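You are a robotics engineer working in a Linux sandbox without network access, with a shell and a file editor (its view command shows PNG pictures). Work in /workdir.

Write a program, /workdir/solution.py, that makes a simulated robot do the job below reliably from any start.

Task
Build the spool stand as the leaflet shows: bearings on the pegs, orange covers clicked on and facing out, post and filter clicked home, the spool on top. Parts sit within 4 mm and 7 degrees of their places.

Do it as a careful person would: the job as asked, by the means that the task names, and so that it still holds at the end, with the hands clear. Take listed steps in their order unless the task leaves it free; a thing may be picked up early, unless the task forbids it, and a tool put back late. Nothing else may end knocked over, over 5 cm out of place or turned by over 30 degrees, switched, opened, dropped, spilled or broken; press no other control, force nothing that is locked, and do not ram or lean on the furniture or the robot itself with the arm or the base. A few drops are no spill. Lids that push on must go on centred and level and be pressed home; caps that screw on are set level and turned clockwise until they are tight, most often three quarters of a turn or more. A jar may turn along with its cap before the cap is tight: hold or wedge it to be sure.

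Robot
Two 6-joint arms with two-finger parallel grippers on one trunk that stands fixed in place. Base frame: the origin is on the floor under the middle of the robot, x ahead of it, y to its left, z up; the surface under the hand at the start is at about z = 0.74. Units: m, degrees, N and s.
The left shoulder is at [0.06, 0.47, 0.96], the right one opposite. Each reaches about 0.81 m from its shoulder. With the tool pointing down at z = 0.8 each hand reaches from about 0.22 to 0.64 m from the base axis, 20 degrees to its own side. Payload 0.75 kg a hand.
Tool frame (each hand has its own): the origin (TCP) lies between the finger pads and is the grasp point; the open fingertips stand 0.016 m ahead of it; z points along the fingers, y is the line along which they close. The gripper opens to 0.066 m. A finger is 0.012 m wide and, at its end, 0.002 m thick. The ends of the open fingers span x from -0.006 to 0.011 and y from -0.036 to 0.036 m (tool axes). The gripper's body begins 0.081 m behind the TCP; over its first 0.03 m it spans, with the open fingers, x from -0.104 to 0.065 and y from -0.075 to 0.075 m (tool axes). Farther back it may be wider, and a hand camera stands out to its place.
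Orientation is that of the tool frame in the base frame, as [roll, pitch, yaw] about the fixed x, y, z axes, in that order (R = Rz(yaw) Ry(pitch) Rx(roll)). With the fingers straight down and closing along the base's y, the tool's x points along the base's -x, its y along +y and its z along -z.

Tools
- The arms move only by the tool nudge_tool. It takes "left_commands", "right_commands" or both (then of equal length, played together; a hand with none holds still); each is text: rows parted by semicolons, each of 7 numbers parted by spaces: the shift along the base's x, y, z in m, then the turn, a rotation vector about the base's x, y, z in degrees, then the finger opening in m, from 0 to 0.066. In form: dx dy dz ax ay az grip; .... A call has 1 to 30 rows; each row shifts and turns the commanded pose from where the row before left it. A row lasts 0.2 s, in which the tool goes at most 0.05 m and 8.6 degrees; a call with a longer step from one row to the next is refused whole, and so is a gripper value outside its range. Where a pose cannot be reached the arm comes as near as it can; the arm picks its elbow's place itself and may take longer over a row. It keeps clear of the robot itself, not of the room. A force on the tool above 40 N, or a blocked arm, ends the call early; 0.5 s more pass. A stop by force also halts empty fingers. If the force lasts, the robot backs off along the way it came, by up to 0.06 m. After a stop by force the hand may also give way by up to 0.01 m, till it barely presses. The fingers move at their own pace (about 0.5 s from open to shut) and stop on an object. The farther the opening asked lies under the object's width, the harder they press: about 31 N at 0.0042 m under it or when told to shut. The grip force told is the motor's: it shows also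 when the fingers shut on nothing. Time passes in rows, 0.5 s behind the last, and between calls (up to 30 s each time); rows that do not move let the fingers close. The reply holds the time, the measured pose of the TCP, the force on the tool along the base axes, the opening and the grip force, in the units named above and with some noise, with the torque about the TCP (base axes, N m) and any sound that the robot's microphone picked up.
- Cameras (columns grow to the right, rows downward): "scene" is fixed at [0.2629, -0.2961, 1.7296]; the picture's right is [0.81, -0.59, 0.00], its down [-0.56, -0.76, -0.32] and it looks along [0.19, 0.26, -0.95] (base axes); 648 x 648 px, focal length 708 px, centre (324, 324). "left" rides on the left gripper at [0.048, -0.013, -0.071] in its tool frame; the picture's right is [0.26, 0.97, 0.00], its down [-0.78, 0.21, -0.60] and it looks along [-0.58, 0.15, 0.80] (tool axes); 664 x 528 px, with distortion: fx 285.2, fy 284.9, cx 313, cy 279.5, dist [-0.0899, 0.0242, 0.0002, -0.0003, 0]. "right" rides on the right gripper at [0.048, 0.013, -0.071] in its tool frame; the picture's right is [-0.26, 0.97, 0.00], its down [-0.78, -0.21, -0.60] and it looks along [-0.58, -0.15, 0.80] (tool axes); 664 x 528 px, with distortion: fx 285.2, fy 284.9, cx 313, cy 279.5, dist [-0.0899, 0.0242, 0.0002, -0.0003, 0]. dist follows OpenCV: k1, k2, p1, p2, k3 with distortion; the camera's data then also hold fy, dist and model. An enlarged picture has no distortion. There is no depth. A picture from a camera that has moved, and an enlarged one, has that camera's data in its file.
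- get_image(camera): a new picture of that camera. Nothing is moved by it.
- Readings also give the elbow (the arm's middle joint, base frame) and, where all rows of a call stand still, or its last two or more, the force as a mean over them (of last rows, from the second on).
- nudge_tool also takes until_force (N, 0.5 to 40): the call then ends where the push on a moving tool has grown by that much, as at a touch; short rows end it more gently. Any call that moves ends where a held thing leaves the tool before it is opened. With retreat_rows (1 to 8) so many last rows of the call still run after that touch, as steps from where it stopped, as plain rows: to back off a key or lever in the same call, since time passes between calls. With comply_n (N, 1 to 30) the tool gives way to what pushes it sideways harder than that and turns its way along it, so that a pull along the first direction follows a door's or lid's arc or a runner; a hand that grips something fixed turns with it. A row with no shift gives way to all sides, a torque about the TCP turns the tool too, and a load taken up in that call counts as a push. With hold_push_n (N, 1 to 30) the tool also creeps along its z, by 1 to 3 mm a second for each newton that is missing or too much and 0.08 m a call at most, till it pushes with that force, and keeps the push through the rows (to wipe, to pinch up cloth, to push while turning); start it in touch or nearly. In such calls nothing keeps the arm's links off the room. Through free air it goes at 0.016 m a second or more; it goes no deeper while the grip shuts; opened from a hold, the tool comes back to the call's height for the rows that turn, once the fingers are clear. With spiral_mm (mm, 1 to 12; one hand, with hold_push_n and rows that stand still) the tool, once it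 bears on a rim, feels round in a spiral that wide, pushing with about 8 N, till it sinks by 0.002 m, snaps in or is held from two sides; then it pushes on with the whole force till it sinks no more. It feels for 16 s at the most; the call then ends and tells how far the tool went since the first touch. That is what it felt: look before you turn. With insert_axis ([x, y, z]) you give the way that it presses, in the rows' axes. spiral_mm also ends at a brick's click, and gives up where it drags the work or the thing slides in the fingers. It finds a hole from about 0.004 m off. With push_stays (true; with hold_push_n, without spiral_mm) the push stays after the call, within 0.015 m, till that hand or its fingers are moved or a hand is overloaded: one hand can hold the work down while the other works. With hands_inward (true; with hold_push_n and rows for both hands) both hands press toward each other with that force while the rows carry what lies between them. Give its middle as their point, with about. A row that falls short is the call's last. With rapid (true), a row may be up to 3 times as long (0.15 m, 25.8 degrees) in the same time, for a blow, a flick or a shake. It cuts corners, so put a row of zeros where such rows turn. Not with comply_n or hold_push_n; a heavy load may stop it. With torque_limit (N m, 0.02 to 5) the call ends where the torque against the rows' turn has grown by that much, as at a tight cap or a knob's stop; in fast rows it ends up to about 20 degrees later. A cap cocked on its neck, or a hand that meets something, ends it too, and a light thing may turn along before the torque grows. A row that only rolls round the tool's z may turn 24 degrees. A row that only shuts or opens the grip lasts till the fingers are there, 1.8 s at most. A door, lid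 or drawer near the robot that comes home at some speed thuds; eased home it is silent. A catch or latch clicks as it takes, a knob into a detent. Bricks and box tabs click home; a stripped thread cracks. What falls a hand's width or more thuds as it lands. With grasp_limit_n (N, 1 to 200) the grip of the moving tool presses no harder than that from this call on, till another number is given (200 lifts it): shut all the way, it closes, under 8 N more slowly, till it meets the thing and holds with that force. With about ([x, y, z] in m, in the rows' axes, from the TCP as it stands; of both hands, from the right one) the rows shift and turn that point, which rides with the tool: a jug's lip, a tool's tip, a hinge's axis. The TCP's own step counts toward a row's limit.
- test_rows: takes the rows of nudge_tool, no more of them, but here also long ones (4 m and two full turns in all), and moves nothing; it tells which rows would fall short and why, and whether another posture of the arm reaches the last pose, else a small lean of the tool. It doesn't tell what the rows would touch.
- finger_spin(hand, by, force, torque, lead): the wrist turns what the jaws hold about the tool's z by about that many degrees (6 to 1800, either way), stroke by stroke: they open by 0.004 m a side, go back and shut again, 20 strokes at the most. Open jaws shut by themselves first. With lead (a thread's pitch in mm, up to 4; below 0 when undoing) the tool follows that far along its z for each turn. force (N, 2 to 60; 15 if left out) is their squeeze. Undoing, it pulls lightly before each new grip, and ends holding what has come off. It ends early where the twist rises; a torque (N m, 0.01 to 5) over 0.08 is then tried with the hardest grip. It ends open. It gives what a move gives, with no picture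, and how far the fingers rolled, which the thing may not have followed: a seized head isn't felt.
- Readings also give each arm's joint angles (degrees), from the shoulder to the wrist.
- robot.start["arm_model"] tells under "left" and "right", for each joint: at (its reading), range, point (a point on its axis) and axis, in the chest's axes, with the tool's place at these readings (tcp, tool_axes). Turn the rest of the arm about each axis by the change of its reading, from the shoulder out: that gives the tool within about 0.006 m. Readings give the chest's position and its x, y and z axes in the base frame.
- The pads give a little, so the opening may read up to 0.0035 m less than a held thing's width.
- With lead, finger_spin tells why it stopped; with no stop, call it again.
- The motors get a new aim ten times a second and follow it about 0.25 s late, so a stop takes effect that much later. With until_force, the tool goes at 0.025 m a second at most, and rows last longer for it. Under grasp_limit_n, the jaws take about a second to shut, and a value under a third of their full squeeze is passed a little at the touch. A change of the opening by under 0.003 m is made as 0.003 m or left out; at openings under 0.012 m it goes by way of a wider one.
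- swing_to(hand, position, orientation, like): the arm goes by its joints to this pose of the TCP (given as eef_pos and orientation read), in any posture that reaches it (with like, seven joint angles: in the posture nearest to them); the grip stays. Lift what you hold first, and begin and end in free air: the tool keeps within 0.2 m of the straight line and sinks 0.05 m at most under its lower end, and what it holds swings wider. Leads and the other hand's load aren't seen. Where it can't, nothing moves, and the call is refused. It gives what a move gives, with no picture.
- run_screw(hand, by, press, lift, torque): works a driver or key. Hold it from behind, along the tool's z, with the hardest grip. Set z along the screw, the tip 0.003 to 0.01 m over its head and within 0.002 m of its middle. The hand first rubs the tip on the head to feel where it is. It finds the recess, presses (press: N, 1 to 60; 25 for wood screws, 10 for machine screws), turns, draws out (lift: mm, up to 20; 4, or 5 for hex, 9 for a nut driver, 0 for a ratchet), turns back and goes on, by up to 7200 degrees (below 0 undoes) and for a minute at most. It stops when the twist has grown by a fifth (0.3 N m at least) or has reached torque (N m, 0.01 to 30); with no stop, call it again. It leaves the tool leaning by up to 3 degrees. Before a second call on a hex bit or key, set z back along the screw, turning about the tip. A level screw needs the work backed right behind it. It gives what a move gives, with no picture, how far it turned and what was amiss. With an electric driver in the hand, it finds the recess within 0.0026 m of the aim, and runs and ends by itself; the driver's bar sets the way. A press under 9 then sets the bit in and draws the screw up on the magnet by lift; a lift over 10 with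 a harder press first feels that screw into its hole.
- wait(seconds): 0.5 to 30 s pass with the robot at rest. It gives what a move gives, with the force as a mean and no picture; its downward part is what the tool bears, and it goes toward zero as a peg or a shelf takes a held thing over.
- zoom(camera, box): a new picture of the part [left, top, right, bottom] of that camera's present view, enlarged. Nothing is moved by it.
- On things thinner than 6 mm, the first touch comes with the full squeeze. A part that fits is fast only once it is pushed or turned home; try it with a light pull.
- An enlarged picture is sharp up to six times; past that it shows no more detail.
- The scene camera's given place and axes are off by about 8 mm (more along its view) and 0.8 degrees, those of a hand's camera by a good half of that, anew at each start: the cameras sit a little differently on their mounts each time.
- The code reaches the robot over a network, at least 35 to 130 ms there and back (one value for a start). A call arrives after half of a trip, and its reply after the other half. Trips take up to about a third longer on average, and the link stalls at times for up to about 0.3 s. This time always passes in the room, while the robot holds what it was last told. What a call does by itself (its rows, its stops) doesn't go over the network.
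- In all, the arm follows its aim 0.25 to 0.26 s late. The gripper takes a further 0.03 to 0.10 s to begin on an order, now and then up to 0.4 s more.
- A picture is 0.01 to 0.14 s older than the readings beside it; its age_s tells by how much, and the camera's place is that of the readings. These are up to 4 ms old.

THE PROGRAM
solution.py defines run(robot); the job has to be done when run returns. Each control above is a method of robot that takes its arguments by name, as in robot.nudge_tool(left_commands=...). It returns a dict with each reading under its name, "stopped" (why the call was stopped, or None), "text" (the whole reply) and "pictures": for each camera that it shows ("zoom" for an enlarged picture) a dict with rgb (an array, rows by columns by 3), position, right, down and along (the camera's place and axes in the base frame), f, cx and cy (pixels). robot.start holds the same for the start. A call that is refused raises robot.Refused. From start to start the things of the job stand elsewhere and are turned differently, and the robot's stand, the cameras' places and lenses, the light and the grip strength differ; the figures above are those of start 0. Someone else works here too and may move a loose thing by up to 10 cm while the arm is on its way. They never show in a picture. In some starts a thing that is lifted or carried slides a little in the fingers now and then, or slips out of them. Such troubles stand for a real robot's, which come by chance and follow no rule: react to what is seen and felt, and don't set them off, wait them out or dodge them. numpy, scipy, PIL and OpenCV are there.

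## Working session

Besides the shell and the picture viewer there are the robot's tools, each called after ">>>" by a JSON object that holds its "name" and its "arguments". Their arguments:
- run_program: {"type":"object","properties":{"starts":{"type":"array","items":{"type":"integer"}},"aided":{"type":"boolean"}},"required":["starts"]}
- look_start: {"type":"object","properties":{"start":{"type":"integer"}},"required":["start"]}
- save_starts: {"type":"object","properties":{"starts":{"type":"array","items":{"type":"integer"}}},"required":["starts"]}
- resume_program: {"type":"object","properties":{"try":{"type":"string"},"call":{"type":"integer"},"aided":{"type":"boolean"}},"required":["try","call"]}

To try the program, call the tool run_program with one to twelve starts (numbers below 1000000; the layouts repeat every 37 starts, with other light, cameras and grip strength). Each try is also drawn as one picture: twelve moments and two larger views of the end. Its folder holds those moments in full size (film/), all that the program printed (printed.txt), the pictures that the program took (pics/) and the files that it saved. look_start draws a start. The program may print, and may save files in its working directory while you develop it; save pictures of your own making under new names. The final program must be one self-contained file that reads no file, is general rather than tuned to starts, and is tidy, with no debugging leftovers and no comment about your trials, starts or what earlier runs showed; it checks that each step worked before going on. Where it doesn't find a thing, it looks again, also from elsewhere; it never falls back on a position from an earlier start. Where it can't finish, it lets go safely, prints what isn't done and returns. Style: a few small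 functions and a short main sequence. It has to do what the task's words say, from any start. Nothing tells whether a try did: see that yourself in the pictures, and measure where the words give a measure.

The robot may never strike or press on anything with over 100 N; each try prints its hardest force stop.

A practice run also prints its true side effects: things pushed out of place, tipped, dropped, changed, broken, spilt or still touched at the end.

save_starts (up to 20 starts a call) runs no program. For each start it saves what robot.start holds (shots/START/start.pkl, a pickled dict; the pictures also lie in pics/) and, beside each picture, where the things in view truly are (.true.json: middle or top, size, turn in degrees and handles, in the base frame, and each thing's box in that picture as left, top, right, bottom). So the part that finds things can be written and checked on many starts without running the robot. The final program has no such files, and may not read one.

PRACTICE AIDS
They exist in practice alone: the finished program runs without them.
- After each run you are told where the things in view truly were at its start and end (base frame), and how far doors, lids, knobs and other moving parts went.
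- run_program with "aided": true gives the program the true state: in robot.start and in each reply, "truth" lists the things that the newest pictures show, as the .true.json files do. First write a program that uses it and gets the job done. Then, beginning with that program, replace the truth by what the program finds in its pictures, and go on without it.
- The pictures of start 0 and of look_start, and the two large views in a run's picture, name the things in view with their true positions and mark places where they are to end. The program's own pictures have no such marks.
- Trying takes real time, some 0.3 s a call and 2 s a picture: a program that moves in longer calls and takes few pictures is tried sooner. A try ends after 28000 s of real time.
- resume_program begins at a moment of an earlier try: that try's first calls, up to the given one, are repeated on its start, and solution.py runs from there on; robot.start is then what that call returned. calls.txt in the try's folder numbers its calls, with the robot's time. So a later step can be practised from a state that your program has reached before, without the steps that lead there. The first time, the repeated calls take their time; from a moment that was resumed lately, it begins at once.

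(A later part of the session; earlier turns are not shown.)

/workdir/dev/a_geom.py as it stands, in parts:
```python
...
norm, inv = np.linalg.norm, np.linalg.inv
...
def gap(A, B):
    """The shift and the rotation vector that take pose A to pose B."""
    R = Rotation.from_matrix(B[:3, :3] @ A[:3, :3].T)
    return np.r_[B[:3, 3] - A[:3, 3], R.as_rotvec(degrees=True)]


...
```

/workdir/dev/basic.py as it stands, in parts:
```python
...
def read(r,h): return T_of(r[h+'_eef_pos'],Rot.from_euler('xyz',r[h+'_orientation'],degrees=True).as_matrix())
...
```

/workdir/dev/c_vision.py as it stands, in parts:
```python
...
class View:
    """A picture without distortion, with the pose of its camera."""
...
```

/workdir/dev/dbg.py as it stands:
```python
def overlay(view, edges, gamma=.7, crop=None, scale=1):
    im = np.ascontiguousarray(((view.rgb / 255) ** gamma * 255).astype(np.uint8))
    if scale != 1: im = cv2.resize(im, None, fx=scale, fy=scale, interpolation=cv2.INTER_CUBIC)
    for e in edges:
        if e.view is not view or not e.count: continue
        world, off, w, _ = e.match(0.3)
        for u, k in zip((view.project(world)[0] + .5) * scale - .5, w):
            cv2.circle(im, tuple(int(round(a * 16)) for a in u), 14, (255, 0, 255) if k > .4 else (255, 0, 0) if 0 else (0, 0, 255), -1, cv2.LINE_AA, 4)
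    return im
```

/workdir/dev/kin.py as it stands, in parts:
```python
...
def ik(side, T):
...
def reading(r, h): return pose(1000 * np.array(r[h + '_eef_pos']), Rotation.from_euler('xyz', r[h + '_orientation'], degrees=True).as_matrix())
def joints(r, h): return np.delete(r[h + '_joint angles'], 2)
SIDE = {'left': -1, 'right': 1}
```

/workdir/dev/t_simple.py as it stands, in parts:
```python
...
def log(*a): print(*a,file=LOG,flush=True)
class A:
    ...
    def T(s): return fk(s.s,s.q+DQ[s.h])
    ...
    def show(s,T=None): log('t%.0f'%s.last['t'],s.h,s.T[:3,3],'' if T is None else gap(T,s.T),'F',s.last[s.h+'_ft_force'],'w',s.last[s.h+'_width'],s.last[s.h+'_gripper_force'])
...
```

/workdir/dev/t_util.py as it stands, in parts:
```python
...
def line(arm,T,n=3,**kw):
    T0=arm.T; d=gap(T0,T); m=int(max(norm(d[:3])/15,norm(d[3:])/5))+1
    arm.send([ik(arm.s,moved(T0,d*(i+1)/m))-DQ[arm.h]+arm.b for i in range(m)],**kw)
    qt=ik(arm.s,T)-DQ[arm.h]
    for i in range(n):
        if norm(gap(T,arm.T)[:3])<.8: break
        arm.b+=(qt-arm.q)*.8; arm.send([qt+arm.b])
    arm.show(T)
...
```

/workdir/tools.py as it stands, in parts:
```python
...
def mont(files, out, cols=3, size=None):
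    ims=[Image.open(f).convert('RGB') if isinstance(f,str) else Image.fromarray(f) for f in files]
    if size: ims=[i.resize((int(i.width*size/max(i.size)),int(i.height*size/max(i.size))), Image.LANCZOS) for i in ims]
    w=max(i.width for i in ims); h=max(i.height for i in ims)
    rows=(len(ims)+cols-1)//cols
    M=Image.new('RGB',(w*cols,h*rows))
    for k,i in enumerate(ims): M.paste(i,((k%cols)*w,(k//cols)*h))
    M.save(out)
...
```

View /workdir/v/a.png

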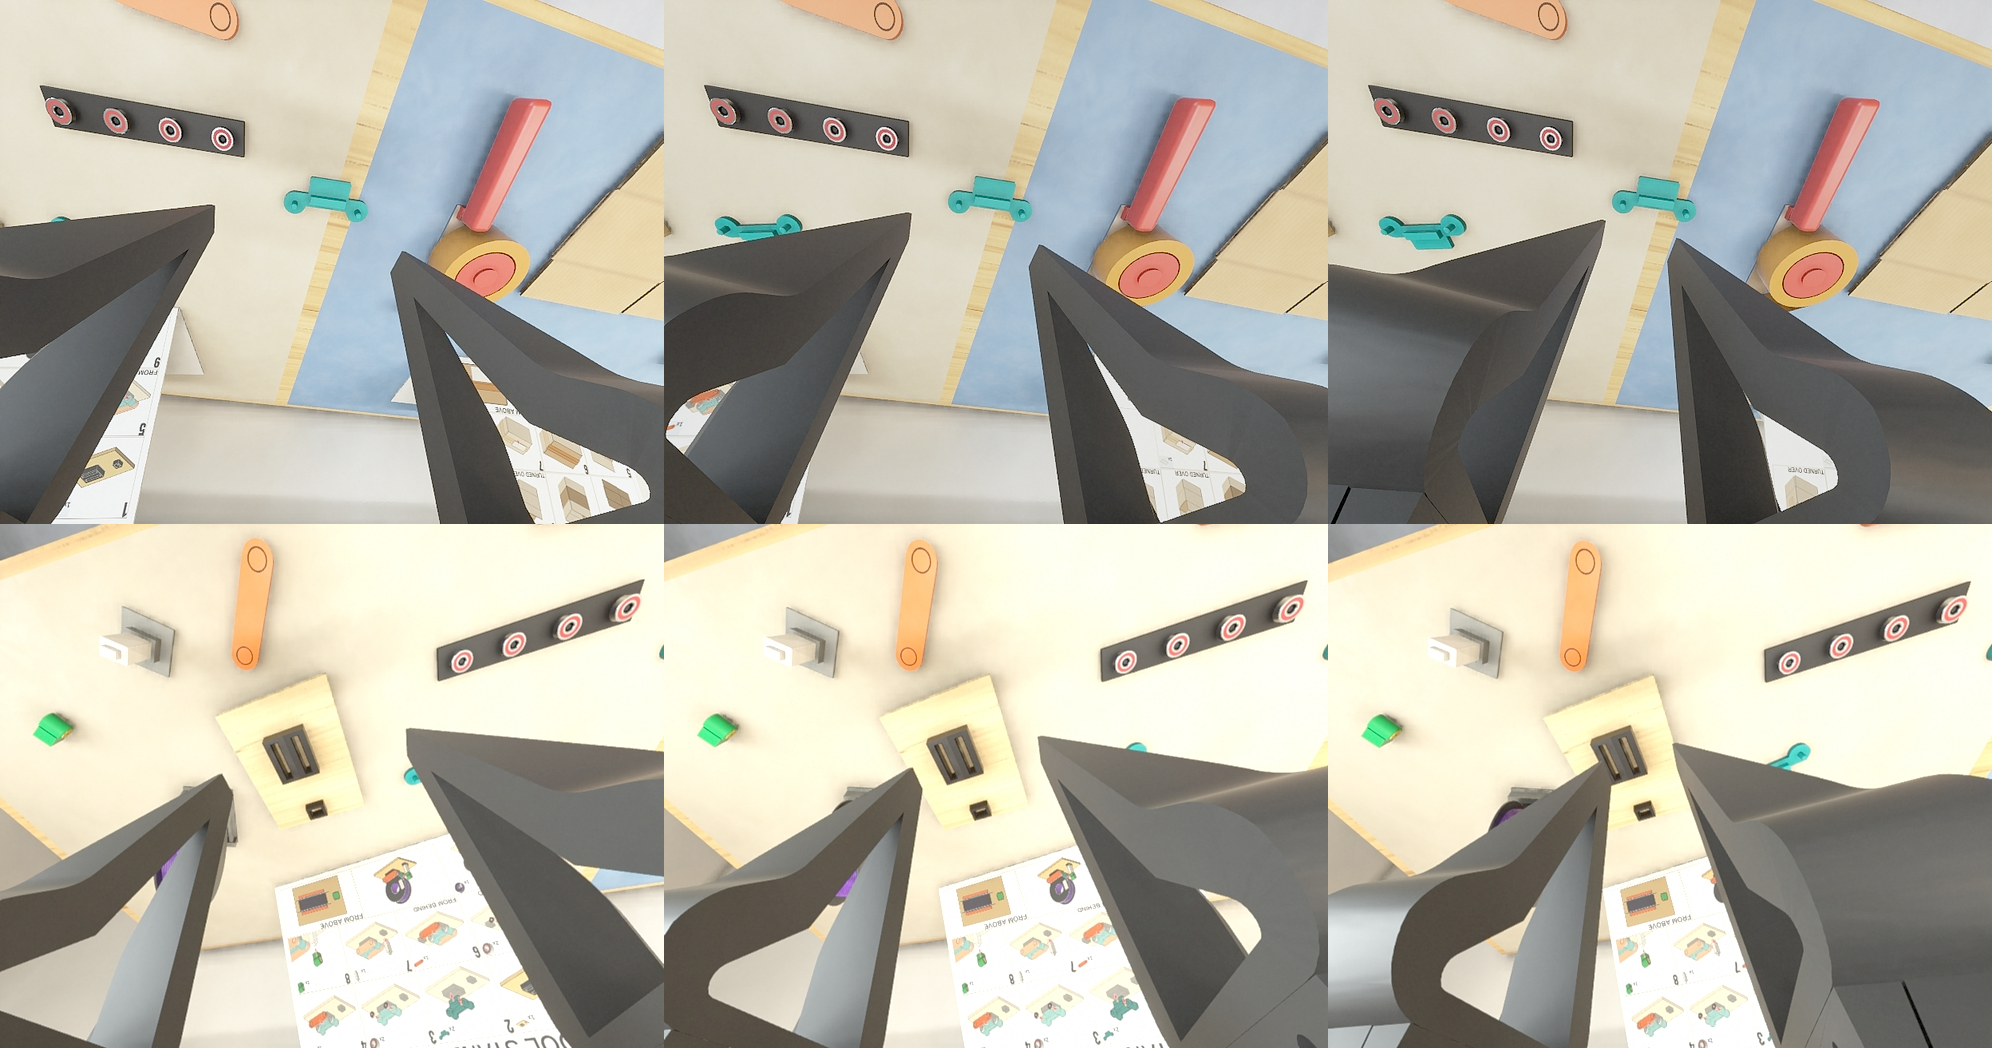

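```bash
cd /workdir; cat > v/s3.py <<'E'
import pickle,sys; sys.path[:0]=['.','dev','v']
from tools import *
from g import *
exec(open('dev/kin.py').read())
np.set_printoptions(suppress=True,precision=2,linewidth=170)
for s in (0,5):
    rec=pickle.load(open(f'runs/011_start{s}/rec.pkl','rb'))
    st=pickle.load(open(f'shots/{s}/start.pkl','rb'))
    for h in SIDE:
        M0=inv(reading(st,h))@View(st['pictures'][h]).pose; print('start',h,M0[:3,3],M0[:3,:3].T.ravel().round(4).tolist())
        for tag,hh,rd,p,tr in rec:
            if hh==h: M=inv(reading(rd,h))@View(p).pose; print(s,h,tag,gap(M0,M),ik(SIDE[h],reading(rd,h))-joints(rd,h))
print({k:v for k,v in p.items() if k!='rgb'})
E
python3 v/s3.py; cat v/g.py
```

```text
start left [ 48.4  -14.11 -71.96] [0.2563, 0.9666, 0.0, -0.7754, 0.2057, -0.597, -0.577, 0.153, 0.8023]
0 left survey [-0.38  0.01  0.34  0.01 -0.01  0.01] [-0.03 -0.06  0.09 -0.07  0.    0.01]
0 left survey [ 0.    0.2   0.03  0.03 -0.06  0.05] [ 0.01  0.01  0.06 -0.05 -0.05 -0.01]
0 left survey [-0.09  0.14  0.18  0.03  0.05  0.02] [ 0.05 -0.03  0.06 -0.13 -0.09  0.18]
0 left survey [-0.25 -0.17 -0.46 -0.02  0.12 -0.03] [-0.08 -0.06  0.14  0.02 -0.15  0.03]
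0 left finger [-0.    0.04  0.08 -0.02  0.08 -0.04] [ 0.01 -0.06  0.06 -0.05 -0.12  0.01]
0 left finger [-0.33 -0.1   0.08 -0.04  0.06 -0.04] [-0.   -0.05  0.1  -0.02 -0.11 -0.01]
0 left finger [-0.33 -0.1   0.08 -0.04  0.06 -0.04] [-0.   -0.05  0.1  -0.02 -0.11 -0.01]
start right [ 48.16  12.81 -69.74] [-0.2546, 0.9671, -0.0007, -0.7765, -0.2048, -0.596, -0.5765, -0.1512, 0.803]
0 right survey [ 0.16  0.29  0.24 -0.02 -0.01  0.01] [ 0.   -0.08  0.1  -0.09 -0.03  0.06]
0 right survey [-0.06  0.23  0.23  0.03 -0.1   0.09] [-0.03 -0.07  0.1   0.   -0.08  0.08]
0 right survey [ 0.46 -0.09  0.12 -0.1  -0.06  0.  ] [-0.02 -0.07  0.01 -0.11 -0.    0.19]
0 right survey [ 0.28 -0.09 -0.55 -0.02  0.07  0.12] [-0.01  0.01  0.02  0.   -0.08  0.01]
0 right finger [ 0.55  0.51 -0.27  0.   -0.04  0.04] [-0.1  -0.05 -0.01 -0.02  0.   -0.02]
0 right finger [ 0.22  0.27 -0.15  0.04  0.02  0.07] [-0.1  -0.1   0.06 -0.05 -0.08 -0.03]
0 right finger [ 0.24  0.2  -0.14  0.06 -0.02  0.08] [-0.1  -0.09  0.04 -0.   -0.06 -0.05]
start left [ 48.4  -14.06 -71.9 ] [0.2565, 0.9665, 0.0011, -0.7755, 0.2065, -0.5967, -0.5769, 0.1522, 0.8025]
5 left survey [-0.04 -0.17 -0.18 -0.03 -0.07  0.01] [-0.02 -0.06  0.08 -0.06 -0.07 -0.02]
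5 left survey [-0.16 -0.29  0.37 -0.08 -0.03 -0.02] [ 0.   -0.07  0.14 -0.03 -0.17 -0.04]
5 left survey [-0.18 -0.08  0.57 -0.1  -0.02 -0.01] [-0.03 -0.07  0.06 -0.01 -0.09 -0.02]
5 left survey [-0.1  -0.24  0.07 -0.07  0.01  0.01] [-0.05  0.03  0.08  0.02 -0.01 -0.07]
5 left finger [-0.2   0.2  -0.24  0.    0.05  0.06] [ 0.02 -0.04  0.1  -0.11 -0.06  0.11]
5 left finger [-0.18 -0.26 -0.2  -0.03  0.01  0.06] [-0.04 -0.05  0.16  0.02 -0.06  0.02]
5 left finger [-0.22 -0.5  -0.18 -0.04  0.06  0.06] [-0.03 -0.15  0.19 -0.02 -0.11  0.04]
start right [ 48.19  13.11 -69.96] [-0.2556, 0.9668, 0.0009, -0.7755, -0.2045, -0.5973, -0.5772, -0.1534, 0.802]
5 right survey [-0.03 -0.04  0.04  0.02 -0.    0.06] [ 0.02 -0.07  0.18 -0.04 -0.16 -0.04]
5 right survey [ 0.08 -0.22  0.53 -0.09  0.01  0.01] [ 0.02 -0.11  0.1  -0.04 -0.01  0.11]
5 right survey [ 0.19  0.02  0.27 -0.09  0.03  0.02] [ 0.02 -0.05  0.13 -0.04 -0.06  0.09]
5 right survey [ 0.33  0.2   0.19 -0.04  0.06  0.07] [-0.06  0.03  0.1  -0.05 -0.07 -0.03]
5 right finger [ 0.4   0.33  0.09 -0.07  0.02  0.01] [-0.07 -0.02  0.06 -0.01 -0.04  0.  ]
5 right finger [ 0.11 -0.14 -0.27 -0.01  0.02  0.07] [-0.05 -0.07  0.1  -0.06 -0.11  0.03]
5 right finger [ 0.14 -0.23 -0.17 -0.01  0.02 -0.02] [-0.05 -0.07  0.1  -0.06 -0.11  0.13]
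{'position': array([ 0.35, -0.19,  1.07]), 'right': array([0.26, 0.97, 0.  ]), 'down': array([ 0.78, -0.21,  0.6 ]), 'along': array([ 0.58, -0.15, -0.8 ]), 'f': 261.3, 'cx': 311.7, 'cy': 276.5, 'age_s': 0.02}
import sys,pickle,time; sys.path[:0]=['.','dev']
from tools import *
import param
from param import *
exec(open('dev/c_vision.py').read()); exec(open('dev/dbg.py').read())
np.set_printoptions(suppress=True,precision=1,linewidth=150)
def P(x,y,z,yaw): return pose([x,y,z])@turn([0,0,yaw])
T0=dict(base=P(531,-173,740,-180)@pose([0,20,0]),filter=P(352,-311,751,4)@turn([0,90,0])@pose([0,0,-17]),post=P(277,-291,745.5,-121),frame=P(367,158,740,-85)@pose([0,10,0]),bearing=P(489,196,755.5,0),cover=P(360,328,740,-129))
rec=pickle.load(open('runs/005_start0/rec.pkl','rb'))
if __name__=='__main__':
  ims=[]
  for name,h,rd,p,tr in rec:
    v=View(p); b=Body(make(name,DEF[name]),T0[name].copy()); t=time.time()
    e,sp=fit([v],[b],[([b],[10,10,10,5,5,5])],16)
    print(name,gap(T0[name],b.pose),'%.2f'%e[0].support(),sp[0],'%.2fs'%(time.time()-t))
    ims.append(overlay(v,e))
  mont(ims,'v/a.png',5,400)
```

```bash
cd /workdir; cat > v/s4.py <<'E'
import pickle,sys; sys.path[:0]=['.','dev','v']
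from g import *
print([r[0] for r in rec])
ims=[((r[3]['rgb']/255)**.7*255).astype(np.uint8) for r in rec if r[0] in('post','bearing')][:4]
im=np.array(Image.open('runs/009_start11/pics/037_zoom.png').convert('RGB'))
ims+=[im]
L=pickle.load(open('runs/004_start11/log.pkl','rb')); print(type(L),len(L),type(L[0]) if isinstance(L,list) else L.keys())
mont(ims,'v/a.png',3,640)
E
python3 v/s4.py; ls runs/004_start*/pics | grep png | head -50 | tr '\n' ' '
```

```text
['base', 'base', 'base', 'base', 'filter', 'filter', 'filter', 'post', 'post', 'frame', 'frame', 'frame', 'frame', 'bearing', 'bearing', 'cover', 'cover']
<class 'list'> 8 <class 'tuple'>
000_left.png 000_right.png 000_scene.png 004_scene.png 005_zoom.png 006_zoom.png 007_zoom.png 008_zoom.png 009_zoom.png 010_zoom.png 011_zoom.png 012_zoom.png 016_zoom.png 017_zoom.png 020_zoom.png 021_zoom.png 023_zoom.png 024_zoom.png 027_zoom.png 028_zoom.png 000_left.png 000_right.png 000_scene.png 004_scene.png 005_zoom.png 006_zoom.png 007_zoom.png 008_zoom.png 009_zoom.png 010_zoom.png 011_zoom.png 012_zoom.png 000_left.png 000_right.png 000_scene.png 004_scene.png 005_zoom.png 006_zoom.png 007_zoom.png 008_zoom.png 009_zoom.png 010_zoom.png 011_zoom.png 012_zoom.png 
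```

View /workdir/v/a.png

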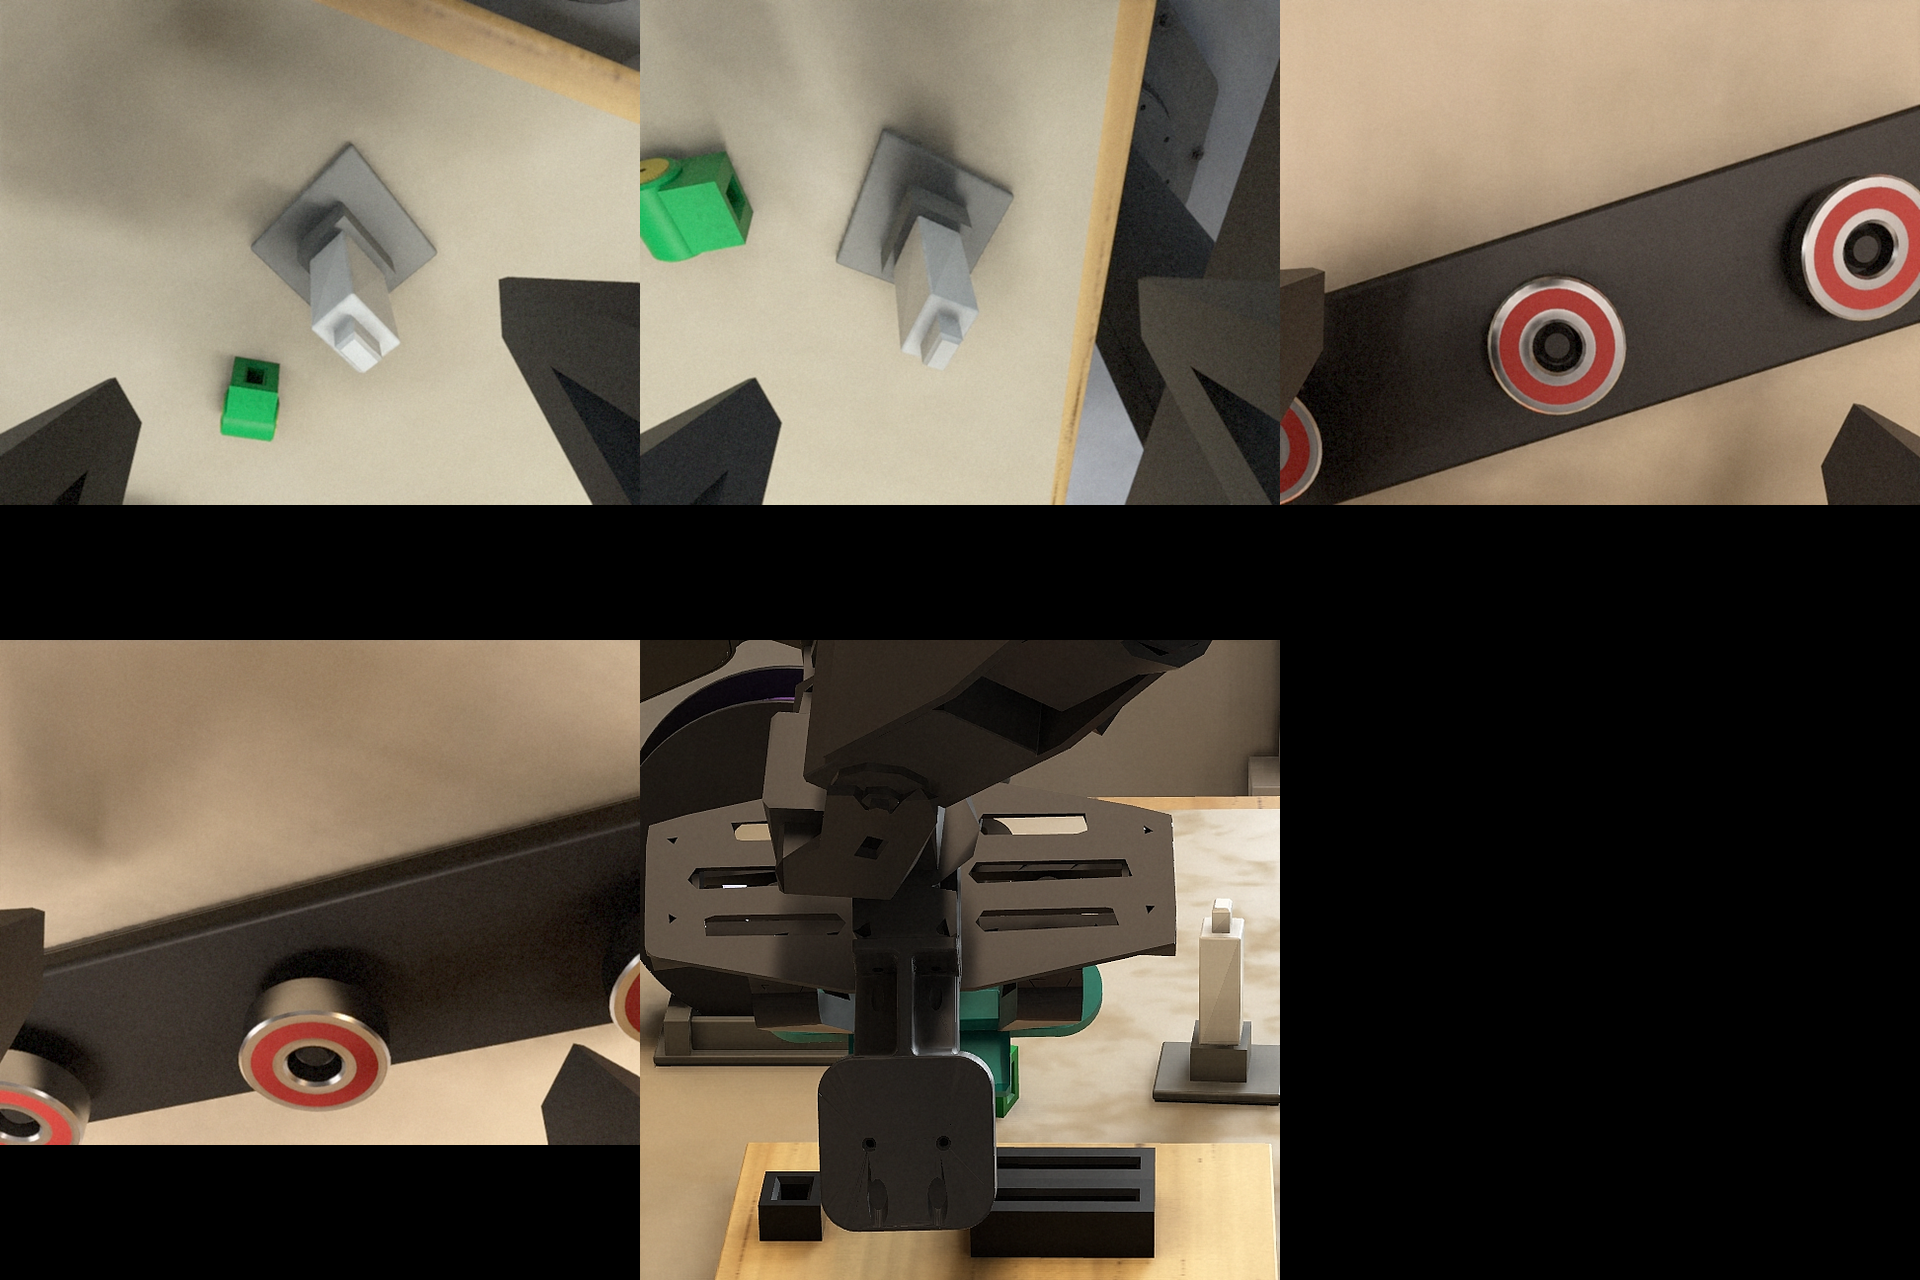

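```bash
cd /workdir; cat v/leaf.py; python3 - <<'E'
import json,glob
for s in (4,7,19):
  for f in glob.glob(f'/workdir/shots/{s}/pics/*scene.true.json'):
    for t in json.load(open(f))['things']:
        if t['name'] in('leaflet','spool chock','small spool'): print(s,t)
E
```

```text
import cv2, numpy as np, json
from PIL import Image
d='runs/002_start0/'
# leaflet corners in the scene picture (from z_leaf): TL (330,8), BL(151,291), BR(465,642), TR off the picture
def cam(k): return json.load(open(d+'pics/%03d_zoom.json'%k))
def toscene(p,c): return ((np.array(p,float)-[c['cx'],c['cy']])/c['f']*707.5+324)
c=cam(1)
src=np.array([toscene(p,c) for p in [(330,8),(151,291),(465,642),(648,497)]])
# line intersection for TR
def L(a,b): return np.cross([*a,1],[*b,1])
tr=np.cross(L(src[0],toscene((648,311),c)),L(src[2],src[3])); tr=tr[:2]/tr[2]
src[3]=tr
W,H=2000,1500
Hm=cv2.getPerspectiveTransform(np.float32([[0,0],[0,H],[W,H],[W,0]]),np.float32(src))
out=np.zeros((H,W,3),np.uint8)
for k in range(1,8):
    c=cam(k); im=np.array(Image.open(d+'pics/%03d_zoom.png'%k).convert('RGB'))
    s=c['f']/707.5
    A=np.array([[s,0,c['cx']-324*s],[0,s,c['cy']-324*s],[0,0,1]])
    w=cv2.warpPerspective(im,A@Hm,(W,H),flags=cv2.INTER_CUBIC|cv2.WARP_INVERSE_MAP)
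    m=cv2.warpPerspective(np.ones(im.shape[:2],np.uint8),A@Hm,(W,H),flags=cv2.INTER_NEAREST|cv2.WARP_INVERSE_MAP)
    m=cv2.erode(m,np.ones((7,7)))>0
    out[m]=w[m]
Image.fromarray(out).save('v/leaf.png')
4 {'name': 'small spool', 'centre': [0.386, -0.484, 0.817], 'size': [0.14, 0.14, 0.045], 'yaw': -36.0, 'tilt': 90, 'foot_top_z': [0.747, 0.887], 'box': [374, 419, 493, 527]}
4 {'name': 'spool chock', 'centre': [0.386, -0.484, 0.75], 'size': [0.072, 0.11, 0.02], 'yaw': -126.0, 'tilt': 0, 'foot_top_z': [0.74, 0.76], 'box': [381, 503, 472, 547]}
4 {'name': 'leaflet', 'centre': [0.773, -0.185, 0.873], 'size': [0.42, 0.193, 0.265], 'yaw': -93.0, 'tilt': 0, 'foot_top_z': [0.74, 1.005], 'box': [474, 132, 648, 424]}
7 {'name': 'small spool', 'centre': [0.431, -0.471, 0.817], 'size': [0.14, 0.14, 0.045], 'yaw': -6.0, 'tilt': 90, 'foot_top_z': [0.747, 0.887], 'box': [256, 384, 375, 487]}
7 {'name': 'spool chock', 'centre': [0.431, -0.471, 0.75], 'size': [0.072, 0.11, 0.02], 'yaw': -96.0, 'tilt': 0, 'foot_top_z': [0.74, 0.76], 'box': [268, 472, 359, 503]}
7 {'name': 'leaflet', 'centre': [0.76, -0.262, 0.873], 'size': [0.42, 0.193, 0.265], 'yaw': -72.0, 'tilt': 0, 'foot_top_z': [0.74, 1.005], 'box': [431, 125, 648, 494]}
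19 {'name': 'small spool', 'centre': [0.436, -0.328, 0.817], 'size': [0.14, 0.14, 0.045], 'yaw': -4.0, 'tilt': 90, 'foot_top_z': [0.747, 0.887], 'box': [344, 346, 485, 471]}
19 {'name': 'spool chock', 'centre': [0.436, -0.328, 0.75], 'size': [0.072, 0.11, 0.02], 'yaw': -94.0, 'tilt': 0, 'foot_top_z': [0.74, 0.76], 'box': [351, 436, 469, 494]}
19 {'name': 'leaflet', 'centre': [0.698, -0.12, 0.873], 'size': [0.42, 0.193, 0.265], 'yaw': -91.0, 'tilt': 0, 'foot_top_z': [0.74, 1.005], 'box': [375, 22, 648, 407]}
```

```bash
cd /workdir; cat > v/s5.py <<'E'
import pickle,sys; sys.path[:0]=['.','dev','v']
from g import *
ims=[]
for s in (0,1,2,3,4,5,7,9,11,13,16,19):
    rec=pickle.load(open(f'runs/011_start{s}/rec.pkl','rb'))
    for k in (0,7):
        tab=np.median(np.vstack([rec[k+i][3]['rgb'][20:200].reshape(-1,3) for i in (0,1)]),0)
        px=np.vstack([rec[k+i][3]['rgb'][:260].reshape(-1,3) for i in (0,1)])/tab
        c=(px+.05)/(px+.05).sum(1)[:,None]
        u=(c[:,0]-c[:,1])/2**.5; w=(c[:,0]+c[:,1]-2*c[:,2])/6**.5
        im=np.full((300,300,3),255,np.uint8); cv2.line(im,(150,0),(150,300),(200,200,200)); cv2.line(im,(0,150),(300,150),(200,200,200))
        for r in(.1,.2,.3,.4): cv2.circle(im,(150,150),int(r*300),(220,220,220))
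        a=np.clip(150+u*300,0,299).astype(int); b=np.clip(150-w*300,0,299).astype(int)
        cnt=np.zeros((300,300)); np.add.at(cnt,(b,a),1); col=np.zeros((300,300,3)); np.add.at(col,(b,a),np.clip(px*170,0,255))
        m=cnt>=3; im[m]=col[m]/cnt[m][:,None]
        cv2.putText(im,f'{s} {tab.astype(int)}',(3,12),0,.45,(0,0,0)); ims.append(im)
mont(ims,'v/a.png',6)
E
python3 v/s5.py
```

```text
(no output)
```

View /workdir/v/a.png

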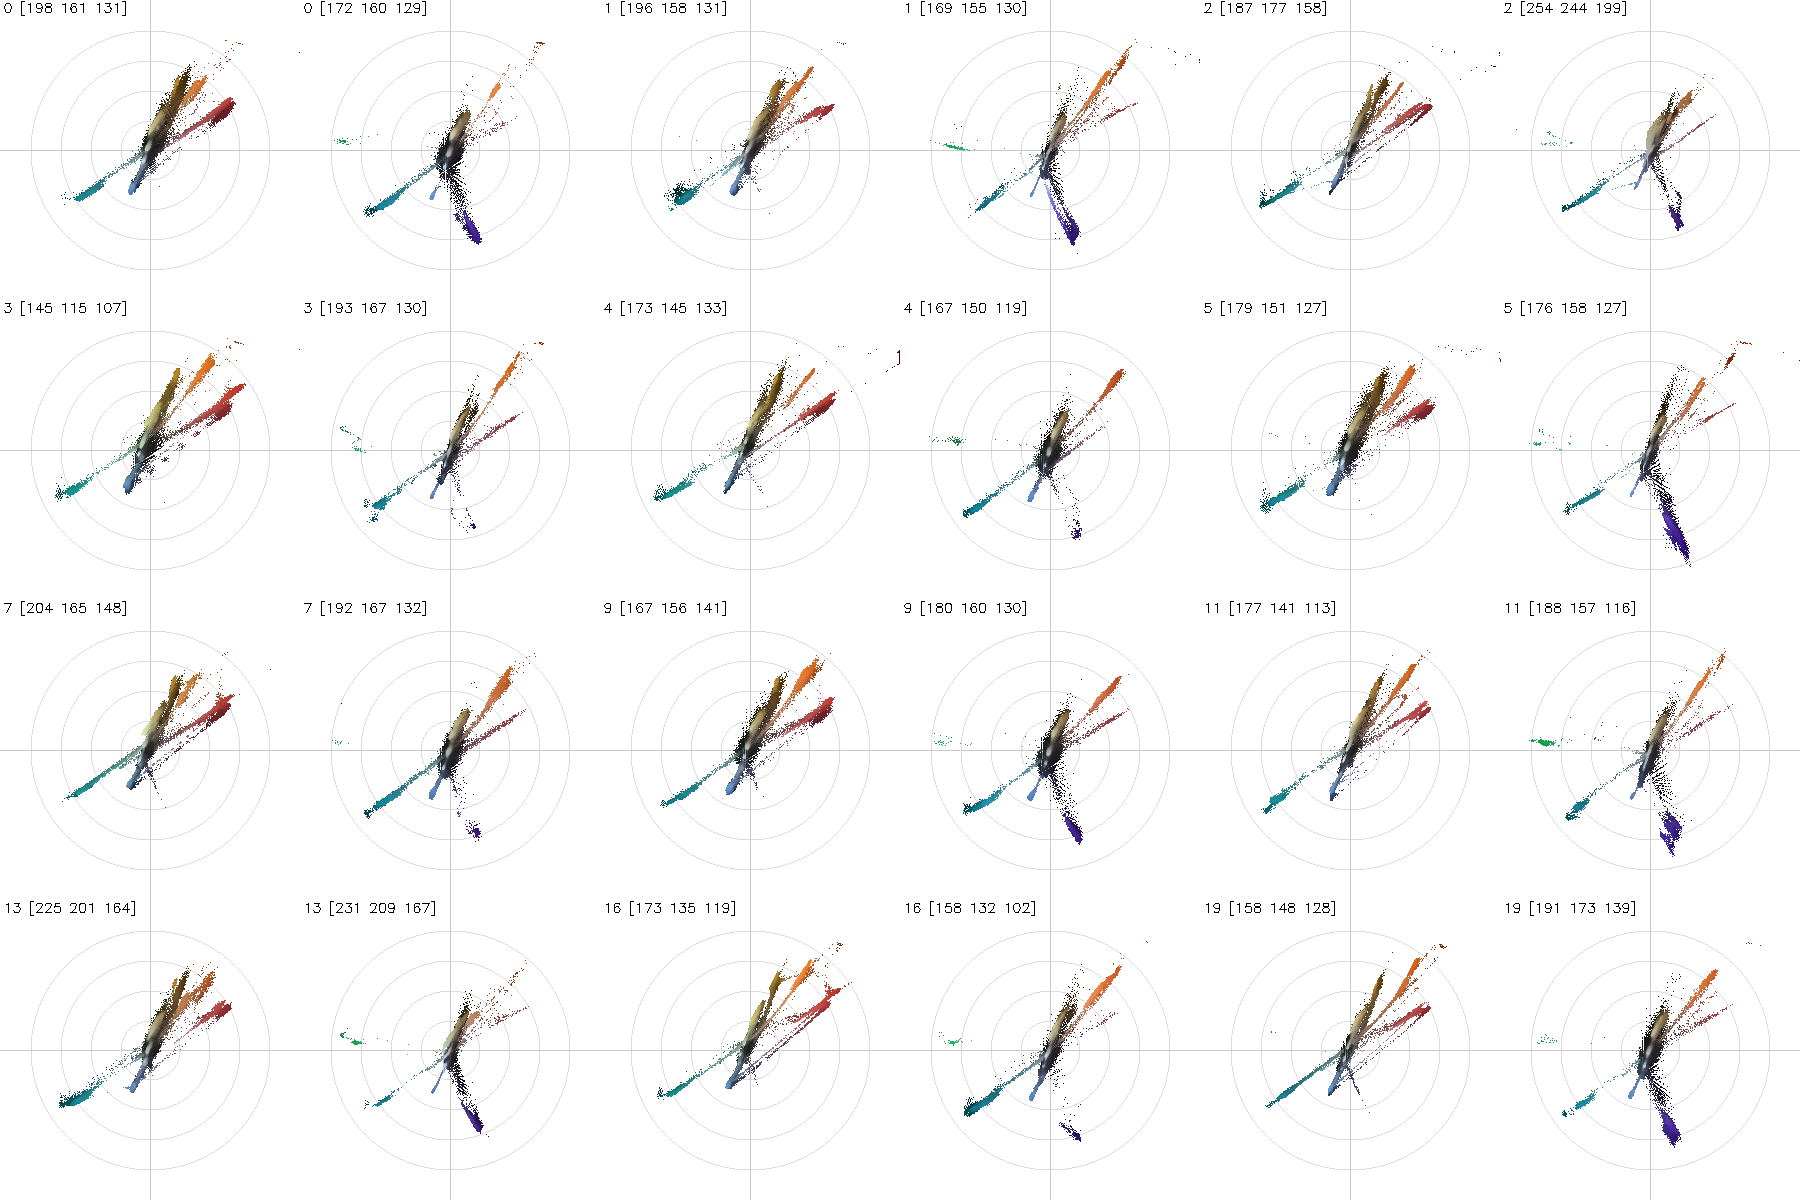

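```bash
cd /workdir; mkdir -p old; cp dev/*.py old/; mkdir -p src; cat > src/a_geom.py <<'E'
import functools
import itertools

import cv2
import numpy as np
from scipy.optimize import least_squares
from scipy.spatial import ConvexHull
from scipy.spatial.transform import Rotation

# ---------------------------------------------------------------- geometry
# Lengths are in mm and angles in degrees; a pose is a 4 x 4 matrix.

X, Y, Z = np.eye(3)
SAME = np.eye(4)
TABLE = 740.0
norm, inv = np.linalg.norm, np.linalg.inv


def unit(v):
    return np.asarray(v, float) / (norm(v, axis=-1, keepdims=True) + 1e-12)


def pose(at=(0, 0, 0), axes=np.eye(3)):
    T = np.eye(4)
    T[:3, :3], T[:3, 3] = axes, at
    return T


def turn(vector, about=(0, 0, 0)):
    R = cv2.Rodrigues(np.radians(np.asarray(vector, float)))[0]
    return pose(about - R @ np.asarray(about, float), R)


def facing(z, y, at=(0, 0, 0)):
    """The pose with this z axis and a y axis as near to the given one as can be."""
    z = unit(z)
    x = unit(np.cross(y, z))
    return pose(at, np.c_[x, np.cross(z, x), z])


def apply(T, points):
    return np.asarray(points, float) @ T[:3, :3].T + T[:3, 3]


def gap(A, B):
    """The shift and the rotation vector that take pose A to pose B."""
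    R = Rotation.from_matrix(B[:3, :3] @ A[:3, :3].T)
    return np.r_[B[:3, 3] - A[:3, 3], R.as_rotvec(degrees=True)]


def moved(T, step):
    return pose(T[:3, 3] + step[:3], turn(step[3:])[:3, :3] @ T[:3, :3])


def angle(a, b):
    return np.degrees(np.arccos(np.clip(unit(a) @ unit(b), -1, 1)))


E
cat > src/b_shapes.py <<'E'
# ------------------------------------------------------------------ shapes

def box(x, y, z):
    """Corners of a box; a single number stands for the range from minus to plus it."""
    return np.array(list(itertools.product(*[(-r, r) if np.isscalar(r) else r for r in (x, y, z)])), float)


def rectangle(x, y, z):
    return box(x, y, [z])[[0, 1, 3, 2]]


def ring(radius, z, x=0.0, sides=36):
    a = np.linspace(0, 2 * np.pi, sides, endpoint=False)
    return np.c_[x + radius * np.cos(a), radius * np.sin(a), np.full(sides, z)]


def drum(radius, z, x=0.0, sides=36):
    return np.vstack([ring(radius, h, x, sides) for h in z])


def along_edges(edges, spacing):
    """Rows of point, direction, both faces' normals and number of the solid, at even steps."""
    rows = []
    for a, b, n1, n2, number in edges:
        n = max(1, round(norm(b - a) / spacing))
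        rows += [np.r_[a + (b - a) * (i + 0.5) / n, unit(b - a), n1, n2, number] for i in range(n)]
    return np.array(rows)


class Shape:
    """Convex solids (colour, corners) with flat marks on them (colour, outline, normal)."""

    def __init__(self, solids, marks=(), spacing=1.5):
        self.colours = np.array([item[0] for item in [*solids, *marks]])
        self.corners = np.vstack([corners for _, corners in solids])
        self.low, self.high = self.corners.min(0), self.corners.max(0)
        self.middle = (self.low + self.high) / 2
        self.radius = norm(self.corners - self.middle, axis=1).max()
        self.planes, edges = [], []
        for k, (_, corners) in enumerate(solids):
            hull = ConvexHull(corners)
            normals = hull.equations[:, :3]
            self.planes.append(np.unique(hull.equations.round(4), axis=0))
            edges += [(*corners[np.delete(hull.simplices[i], side)], normals[i], normals[j], k)
                      for (i, side), j in np.ndenumerate(hull.neighbors) if j > i and normals[i] @ normals[j] < 0.9999]
        self.skin = np.r_[self.corners, along_edges(edges, 2 * spacing)[:, :3]]
        for k, (_, outline, normal) in enumerate(marks, len(solids)):
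            for a, b in zip(outline, np.roll(outline, 1, 0)):
                lean = 0.01 * unit(a + b - 2 * outline.mean(0))
                edges.append((a, b, normal + lean, normal + lean, k))
        rows = along_edges(edges, spacing)
        for k, planes in enumerate(self.planes):
            buried = (rows[:, :3] @ planes[:, :3].T + planes[:, 3]).max(1) < 0.05
            rows = rows[~buried | (rows[:, 12] == k) | (rows[:, 12] >= len(solids))]
        self.points, self.tangents, self.n1, self.n2 = np.split(rows[:, :12], 4, axis=1)
        self.colour, self.printed = self.colours[rows[:, 12].astype(int)], rows[:, 12] >= len(solids)

    def distance(self, points, limit):
        """How near the points come to the solids (own axes), at most the limit."""
        near = points[((points > self.low - limit) & (points < self.high + limit)).all(1)]
        if not len(near):
            return limit
        return min(limit, *((near @ planes[:, :3].T + planes[:, 3]).max(1).min() for planes in self.planes))

    def hides(self, eye, points):
        """Which points lie behind one of the solids as seen from the eye (own axes)."""
        hidden = np.zeros(len(points), bool)
        rays = points - eye
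        ends = 1 - 0.6 / norm(rays, axis=1)
        for planes in self.planes:
            height = planes[:, :3] @ eye + planes[:, 3] + 0.05
            slope = rays @ planes[:, :3].T
            t = -height / np.where(abs(slope) < 1e-9, 1e-9, slope)
            enter = np.where(slope < 0, t, 0).max(1, initial=0)
            hidden |= enter < np.minimum(np.where(slope >= 0, t, 1).min(1, initial=1), ends)
        return hidden


class Body:
    """A shape at a pose."""

    def __init__(self, shape, at=None):
        self.shape, self.pose = shape, at

    @property
    def middle(self):
        return apply(self.pose, self.shape.middle)


def clearance(these, those, limit):
    """The least distance between two sets of bodies, at most the limit."""
    for a, b in itertools.product(these, those):
        if norm(a.middle - b.middle) < a.shape.radius + b.shape.radius + limit:
            T = inv(a.pose) @ b.pose
            limit = b.shape.distance(apply(inv(T), a.shape.skin), a.shape.distance(apply(T, b.shape.skin), limit))
            if limit < 0:
                break
    return limit


E
cat > src/d_vision.py <<'E'
# ------------------------------------------------------------------ vision

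# Hue, tolerance and least chroma of each colour, where the table counts as neutral.
HUES = {'red': (26, 14, 0.12), 'orange': (52, 12, 0.14), 'wood': (72, 25, 0.04), 'green': (173, 20, 0.15),
        'teal': (211, 19, 0.13), 'grey': (250, 45, 0.025), 'purple': (290, 18, 0.12)}


def ramp(x, low, high):
    return np.clip((x - low) / (high - low), 0, 1)


class View:
    """A picture without distortion, with the pose of its camera and the fingers in front of it."""

    def __init__(self, picture, table_colour, at, mount, fingers):
        self.rgb = np.float32(picture['rgb'] / table_colour)
        self.f, self.centre = picture['f'], np.array([picture['cx'], picture['cy']]) - 0.5
        self.size = np.array(self.rgb.shape[1::-1])
        self.pose, self.mount, self.fingers = at, mount, fingers
        self.maps = {}

    def project(self, points):
        local = apply(inv(self.pose), points)
        depth = np.maximum(local[..., 2:], 1.0)
        return self.f * local[..., :2] / depth + self.centre, depth[..., 0]

    def onto(self, pixel, height):
        """Where the ray through a pixel comes down to this height."""
        ray = self.pose[:3, :3] @ np.r_[(pixel - self.centre) / self.f, 1]
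        return self.pose[:3, 3] + ray * (height - self.pose[2, 3]) / min(ray[2], -1e-3)

    def likeness(self, colour):
        """How much each pixel looks like a colour, from 0 to 1."""
        if colour not in self.maps:
            rgb = cv2.GaussianBlur(self.rgb, (0, 0), 0.7)
            if colour in HUES:
                hue, tolerance, least = HUES[colour]
                r, g, b = np.moveaxis(rgb / (rgb.sum(2, keepdims=True) + 0.15), 2, 0)
                chroma = ((r - g) / 2 ** 0.5 + 1j * (r + g - 2 * b) / 6 ** 0.5) * np.exp(-1j * np.radians(hue))
                like = ramp(abs(np.angle(chroma, deg=True)) / tolerance, 1.3, 0.7) * ramp(abs(chroma) / least, 0.5, 1)
                like *= ramp(rgb.max(2), 0.25, 0.4) if colour in ('grey', 'wood') else 1
            else:
                like = ramp(rgb.max(2), 0.7, 0.4) if colour == 'black' else 1 - self.likeness('red')
            self.maps[colour] = np.float32(like)
        return self.maps[colour]


def sample(image, spots):
    return cv2.remap(image, np.float32(spots), None, cv2.INTER_LINEAR, borderMode=cv2.BORDER_REPLICATE)


class Edges:
    """The edge points of a body that a view should show."""

    def __init__(self, view, body, others=()):
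        self.view, self.body, shape = view, body, body.shape
        rays = unit(apply(inv(body.pose), view.pose[:3, 3]) - shape.points)
        c1, c2 = (rays * shape.n1).sum(1), (rays * shape.n2).sum(1)
        crease = (np.minimum(c1, c2) > 0.1) & (((shape.n1 * shape.n2).sum(1) < 0.85) | shape.printed)
        index = np.flatnonzero(((c1 * c2 < 0) & ~shape.printed | crease) & (shape.colour != ''))
        self.whole = len(index)
        world = apply(body.pose, shape.points[index])
        pixel, depth = view.project(world)
        shown = ((pixel > 3) & (pixel < view.size - 4)).all(1) & (depth > 15)
        for other in {body, Body(view.fingers, view.pose @ inv(view.mount)), *others}:
            if other is body or other.shape is not shape or other in others:
                back = inv(other.pose)
                shown[shown] = ~other.shape.hides(apply(back, view.pose[:3, 3]), apply(back, world[shown]))
        index, world, self.pixel = index[shown], world[shown], pixel[shown]
        self.points, self.colour, self.count = shape.points[index], shape.colour[index], len(index)
        self.border = ~crease[index] | shape.printed[index]
        self.scale = view.f / np.median(depth[shown]) if self.count else 1.0
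        self.along, outward = (unit(view.project(world + 0.1 * v[index] @ body.pose[:3, :3].T)[0] - self.pixel) for v in (
            shape.tangents, shape.n1 + shape.n2 - 2 * shape.printed[:, None] * shape.n1.round(1)))
        self.normal = self.along[:, ::-1] * [1, -1]
        self.normal *= np.where((self.normal * outward).sum(1) < 0, -1, 1)[:, None]

    def likeness(self, spots):
        """How much the picture has each point's own colour at that point's row of spots."""
        like = np.zeros(spots.shape[:2], np.float32)
        for colour in set(self.colour):
            own = self.colour == colour
            like[own] = sample(self.view.likeness(colour), spots[own])
        return like

    def slide(self, step, reach):
        """The colour contrast across the borders at the best shift in the picture, and that shift in space."""
        if self.border.sum() < 8:
            return 0.0, np.zeros(3)
        steps = np.arange(-reach // step, reach // step + 1) * step
        shifts = np.array(list(itertools.product(steps, steps)))
        spots = self.pixel[:, None] + self.scale * shifts
        across = self.scale * step * self.normal[:, None]
        contrast = (self.likeness(spots - across) - self.likeness(spots + across))[self.border].mean(0)
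        best = np.argmax(contrast - 0.03 * norm(shifts, axis=1) / reach)
        return contrast[best], self.view.pose[:3, :2] @ shifts[best]

    def scan(self, reach):
        """Note the picture's edges within reach of each point."""
        self.step = step = max(1.0, reach * self.scale / 14)
        n = max(5, int(reach * self.scale / step)) + 4
        offsets = step * np.arange(-n, n + 1)
        spots = self.pixel[:, None] + offsets[:, None] * self.normal[:, None]
        soft = cv2.GaussianBlur(self.view.rgb, (0, 0), 0.8 * step)
        strip = np.mean([sample(soft, spots + k * step * self.along[:, None]) for k in (-1.5, 0, 1.5)], 0)
        slope = norm(strip[:, 2:] - strip[:, :-2], axis=2)
        before, peak, after = slope[:, 1:-3], slope[:, 2:-2], slope[:, 3:-1]
        self.offsets = offsets[3:-3] + step * np.clip((after - before) / (4 * peak - 2 * before - 2 * after + 1e-6), -0.5, 0.5)
        like = self.likeness(spots)
        inner, outer = like[:, :-6], like[:, 6:]
        self.strength = (peak > before) * (peak >= after) * peak ** 2 / (peak ** 2 + 0.06 ** 2) * inner * np.where(
            self.border[:, None], 1 - 0.6 * outer, 0.5 * outer)
        return self

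    def match(self, width):
        """For each point: where it is, how far its edge lies off, a weight, and the direction of that."""
        view = self.view
        world = apply(self.body.pose, self.points)
        pixel, depth = view.project(world)
        off = self.offsets - ((pixel - self.pixel) * self.normal).sum(1)[:, None]
        weights = self.strength * np.exp(-0.5 * (off / max(width * self.scale, 0.8 * self.step)) ** 2)
        total = weights.sum(1)
        slant = -((pixel - view.centre) * self.normal).sum(1) / view.f
        off = (weights * off).sum(1) / (total + 1e-9) * depth / view.f
        return world, off, total / (total + 0.25), np.c_[self.normal, slant] @ view.pose[:3, :3].T

    def found(self):
        """How many of the border points lie on an edge of the picture."""
        return int(np.sum(self.match(0.3)[2][self.border] > 0.4))


def fit(views, bodies, groups, reach, others=()):
    """Move groups of bodies and cameras till the bodies' edges lie on the pictures' edges.

    A group is (members, how far it may be off along and about x, y, z); it turns about its
    first member. Returns the matched edges.
    """
    prior = np.concatenate([np.asarray(spread, float) + 1e-4 for _, spread in groups]) ** -2
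    total = np.zeros(len(prior))
    while True:
        edges = [Edges(view, body, [*bodies, *others]) for view in views for body in bodies]
        edges = [e.scan(reach) for e in edges if e.count]
        for width in reach * np.array([0.6, 0.6, 0.45, 0.45, 0.3, 0.3, 0.2, 0.2]):
            H, g = np.diag(prior), -prior * total
            for e in edges:
                world, off, weight, direction = e.match(width)
                J = np.hstack([((e.body in members) - (e.view in members)) * np.c_[
                    direction, np.radians(np.cross(world - members[0].pose[:3, 3], direction))] for members, _ in groups])
                weight = weight / (0.15 + 1.0 / e.scale + 0.3 * width) ** 2
                H += J.T @ (J * weight[:, None])
                g += J.T @ (weight * off)
            steps = np.linalg.solve(H, g)
            total += steps
            for (members, _), step in zip(groups, steps.reshape(-1, 6)):
                change = moved(members[0].pose, step) @ inv(members[0].pose)
                for member in members:
                    member.pose = change @ member.pose
        if reach < 1.3:
            return edges
        reach /= 2


def support(edges, body):
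    """The share of a body's border that the pictures bear out."""
    own = [e for e in edges if e.body is body]
    return sum(e.found() for e in own) / (sum(e.border.sum() for e in own) + 5)


E
cat > v/h.py <<'E'
import sys,pickle,time,glob,json; sys.path[:0]=['/workdir']
from tools import *
for f in ('a_geom','b_shapes','d_vision'): exec(open(f'/workdir/src/{f}.py').read())
exec(open('/workdir/dev/kin.py').read())
np.set_printoptions(suppress=True,precision=2,linewidth=170)
def overlay(view, edges, gamma=.7, scale=1):
    im = np.ascontiguousarray((np.clip(view.rgb*.62,0,1) ** gamma * 255).astype(np.uint8))
    if scale != 1: im = cv2.resize(im, None, fx=scale, fy=scale, interpolation=cv2.INTER_CUBIC)
    for e in edges:
        if e.view is not view or not e.count: continue
        world, off, w, _ = e.match(0.3)
        for u, k in zip((view.project(world)[0] + .5) * scale - .5, w):
            cv2.circle(im, tuple(int(round(a * 16)) for a in u), 12, (255, 0, 255) if k > .4 else (0, 0, 255), -1, cv2.LINE_AA, 4)
    return im
STARTS=(0,1,2,3,4,5,7,9,11,13,16,19)
def campose(p): return facing(p['along'],p['down'],1000*np.asarray(p['position']))
E
cat > v/fing.py <<'E'
from h import *
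def fingers(w,p):
    xa,xb,xc,t,xa2,ya,xb2,xc2,yc=p; z=-20
    tip=np.array([[xa,0,16],[xb,0,16],[xc,t,16],[xa+xb-xc,t,16],[xa2,ya,z],[xb2,ya,z],[xc2,yc,z],[xa2+xb2-xc2,yc,z]],float)
    return Shape([('black',(tip+[0,w/2,0])*[1,s,1]) for s in(1,-1)]+[('',(np.r_[tip[4:],box(25,(7,25),[-30])]+[0,w/2,0])*[1,s,1]) for s in(1,-1)])
p=np.array([-1.5,8.8,8.8,1.7,-15,3.4,19,19,16.5])
D=[]
for s in STARTS:
    rec=pickle.load(open(f'runs/011_start{s}/rec.pkl','rb'))
    for k in (0,7):
        tab=np.median(np.vstack([rec[k+i][3]['rgb'][20:200].reshape(-1,3) for i in (0,1)]),0)
        M=inv(reading(rec[k][2],rec[k][1]))@campose(rec[k][3])
        D.append((s,rec[k][1],M,[View(rec[k+i][3],tab,M.copy(),M,Shape([('',box(1,1,1)-500)])) for i in(4,5,6)]))
W=(66,45,25)
def fitall(p,first):
    F=[Body(fingers(w,p),SAME) for w in W]; E=[]
    for s,h,M,V in D:
        if first:
            sc,sh=Edges(V[0],F[0]).slide(1,14); V[0].pose=pose(-sh)@V[0].pose
            e=fit([V[0]],[F[0]],[([V[0]],[5,5,5,1,1,1])],6)
            for v in V[1:]: v.pose=V[0].pose.copy()
        E.append([Edges(v,f).scan(3 if first else 1.5) for v,f in zip(V,F)])
    return E
if __name__=='__main__':
    E=fitall(p,True)
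    for (s,h,M,V),e in zip(D,E): print(s,h,gap(M,V[0].pose),[round(support([x],x.body),2) for x in e])
    mont([overlay(x.view,[x]) for e in E[4:6] for x in e],'v/a.png',3)
E
PYTHONPATH=v python3 v/fing.py
```

```text
Traceback (most recent call last):
  File "/workdir/v/fing.py", line 1, in <module>
    from h import *
  File "/workdir/v/h.py", line 2, in <module>
    from tools import *
  File "/workdir/tools.py", line 1, in <module>
    import numpy as np, cv2, sys
ModuleNotFoundError: No module named 'cv2'
```

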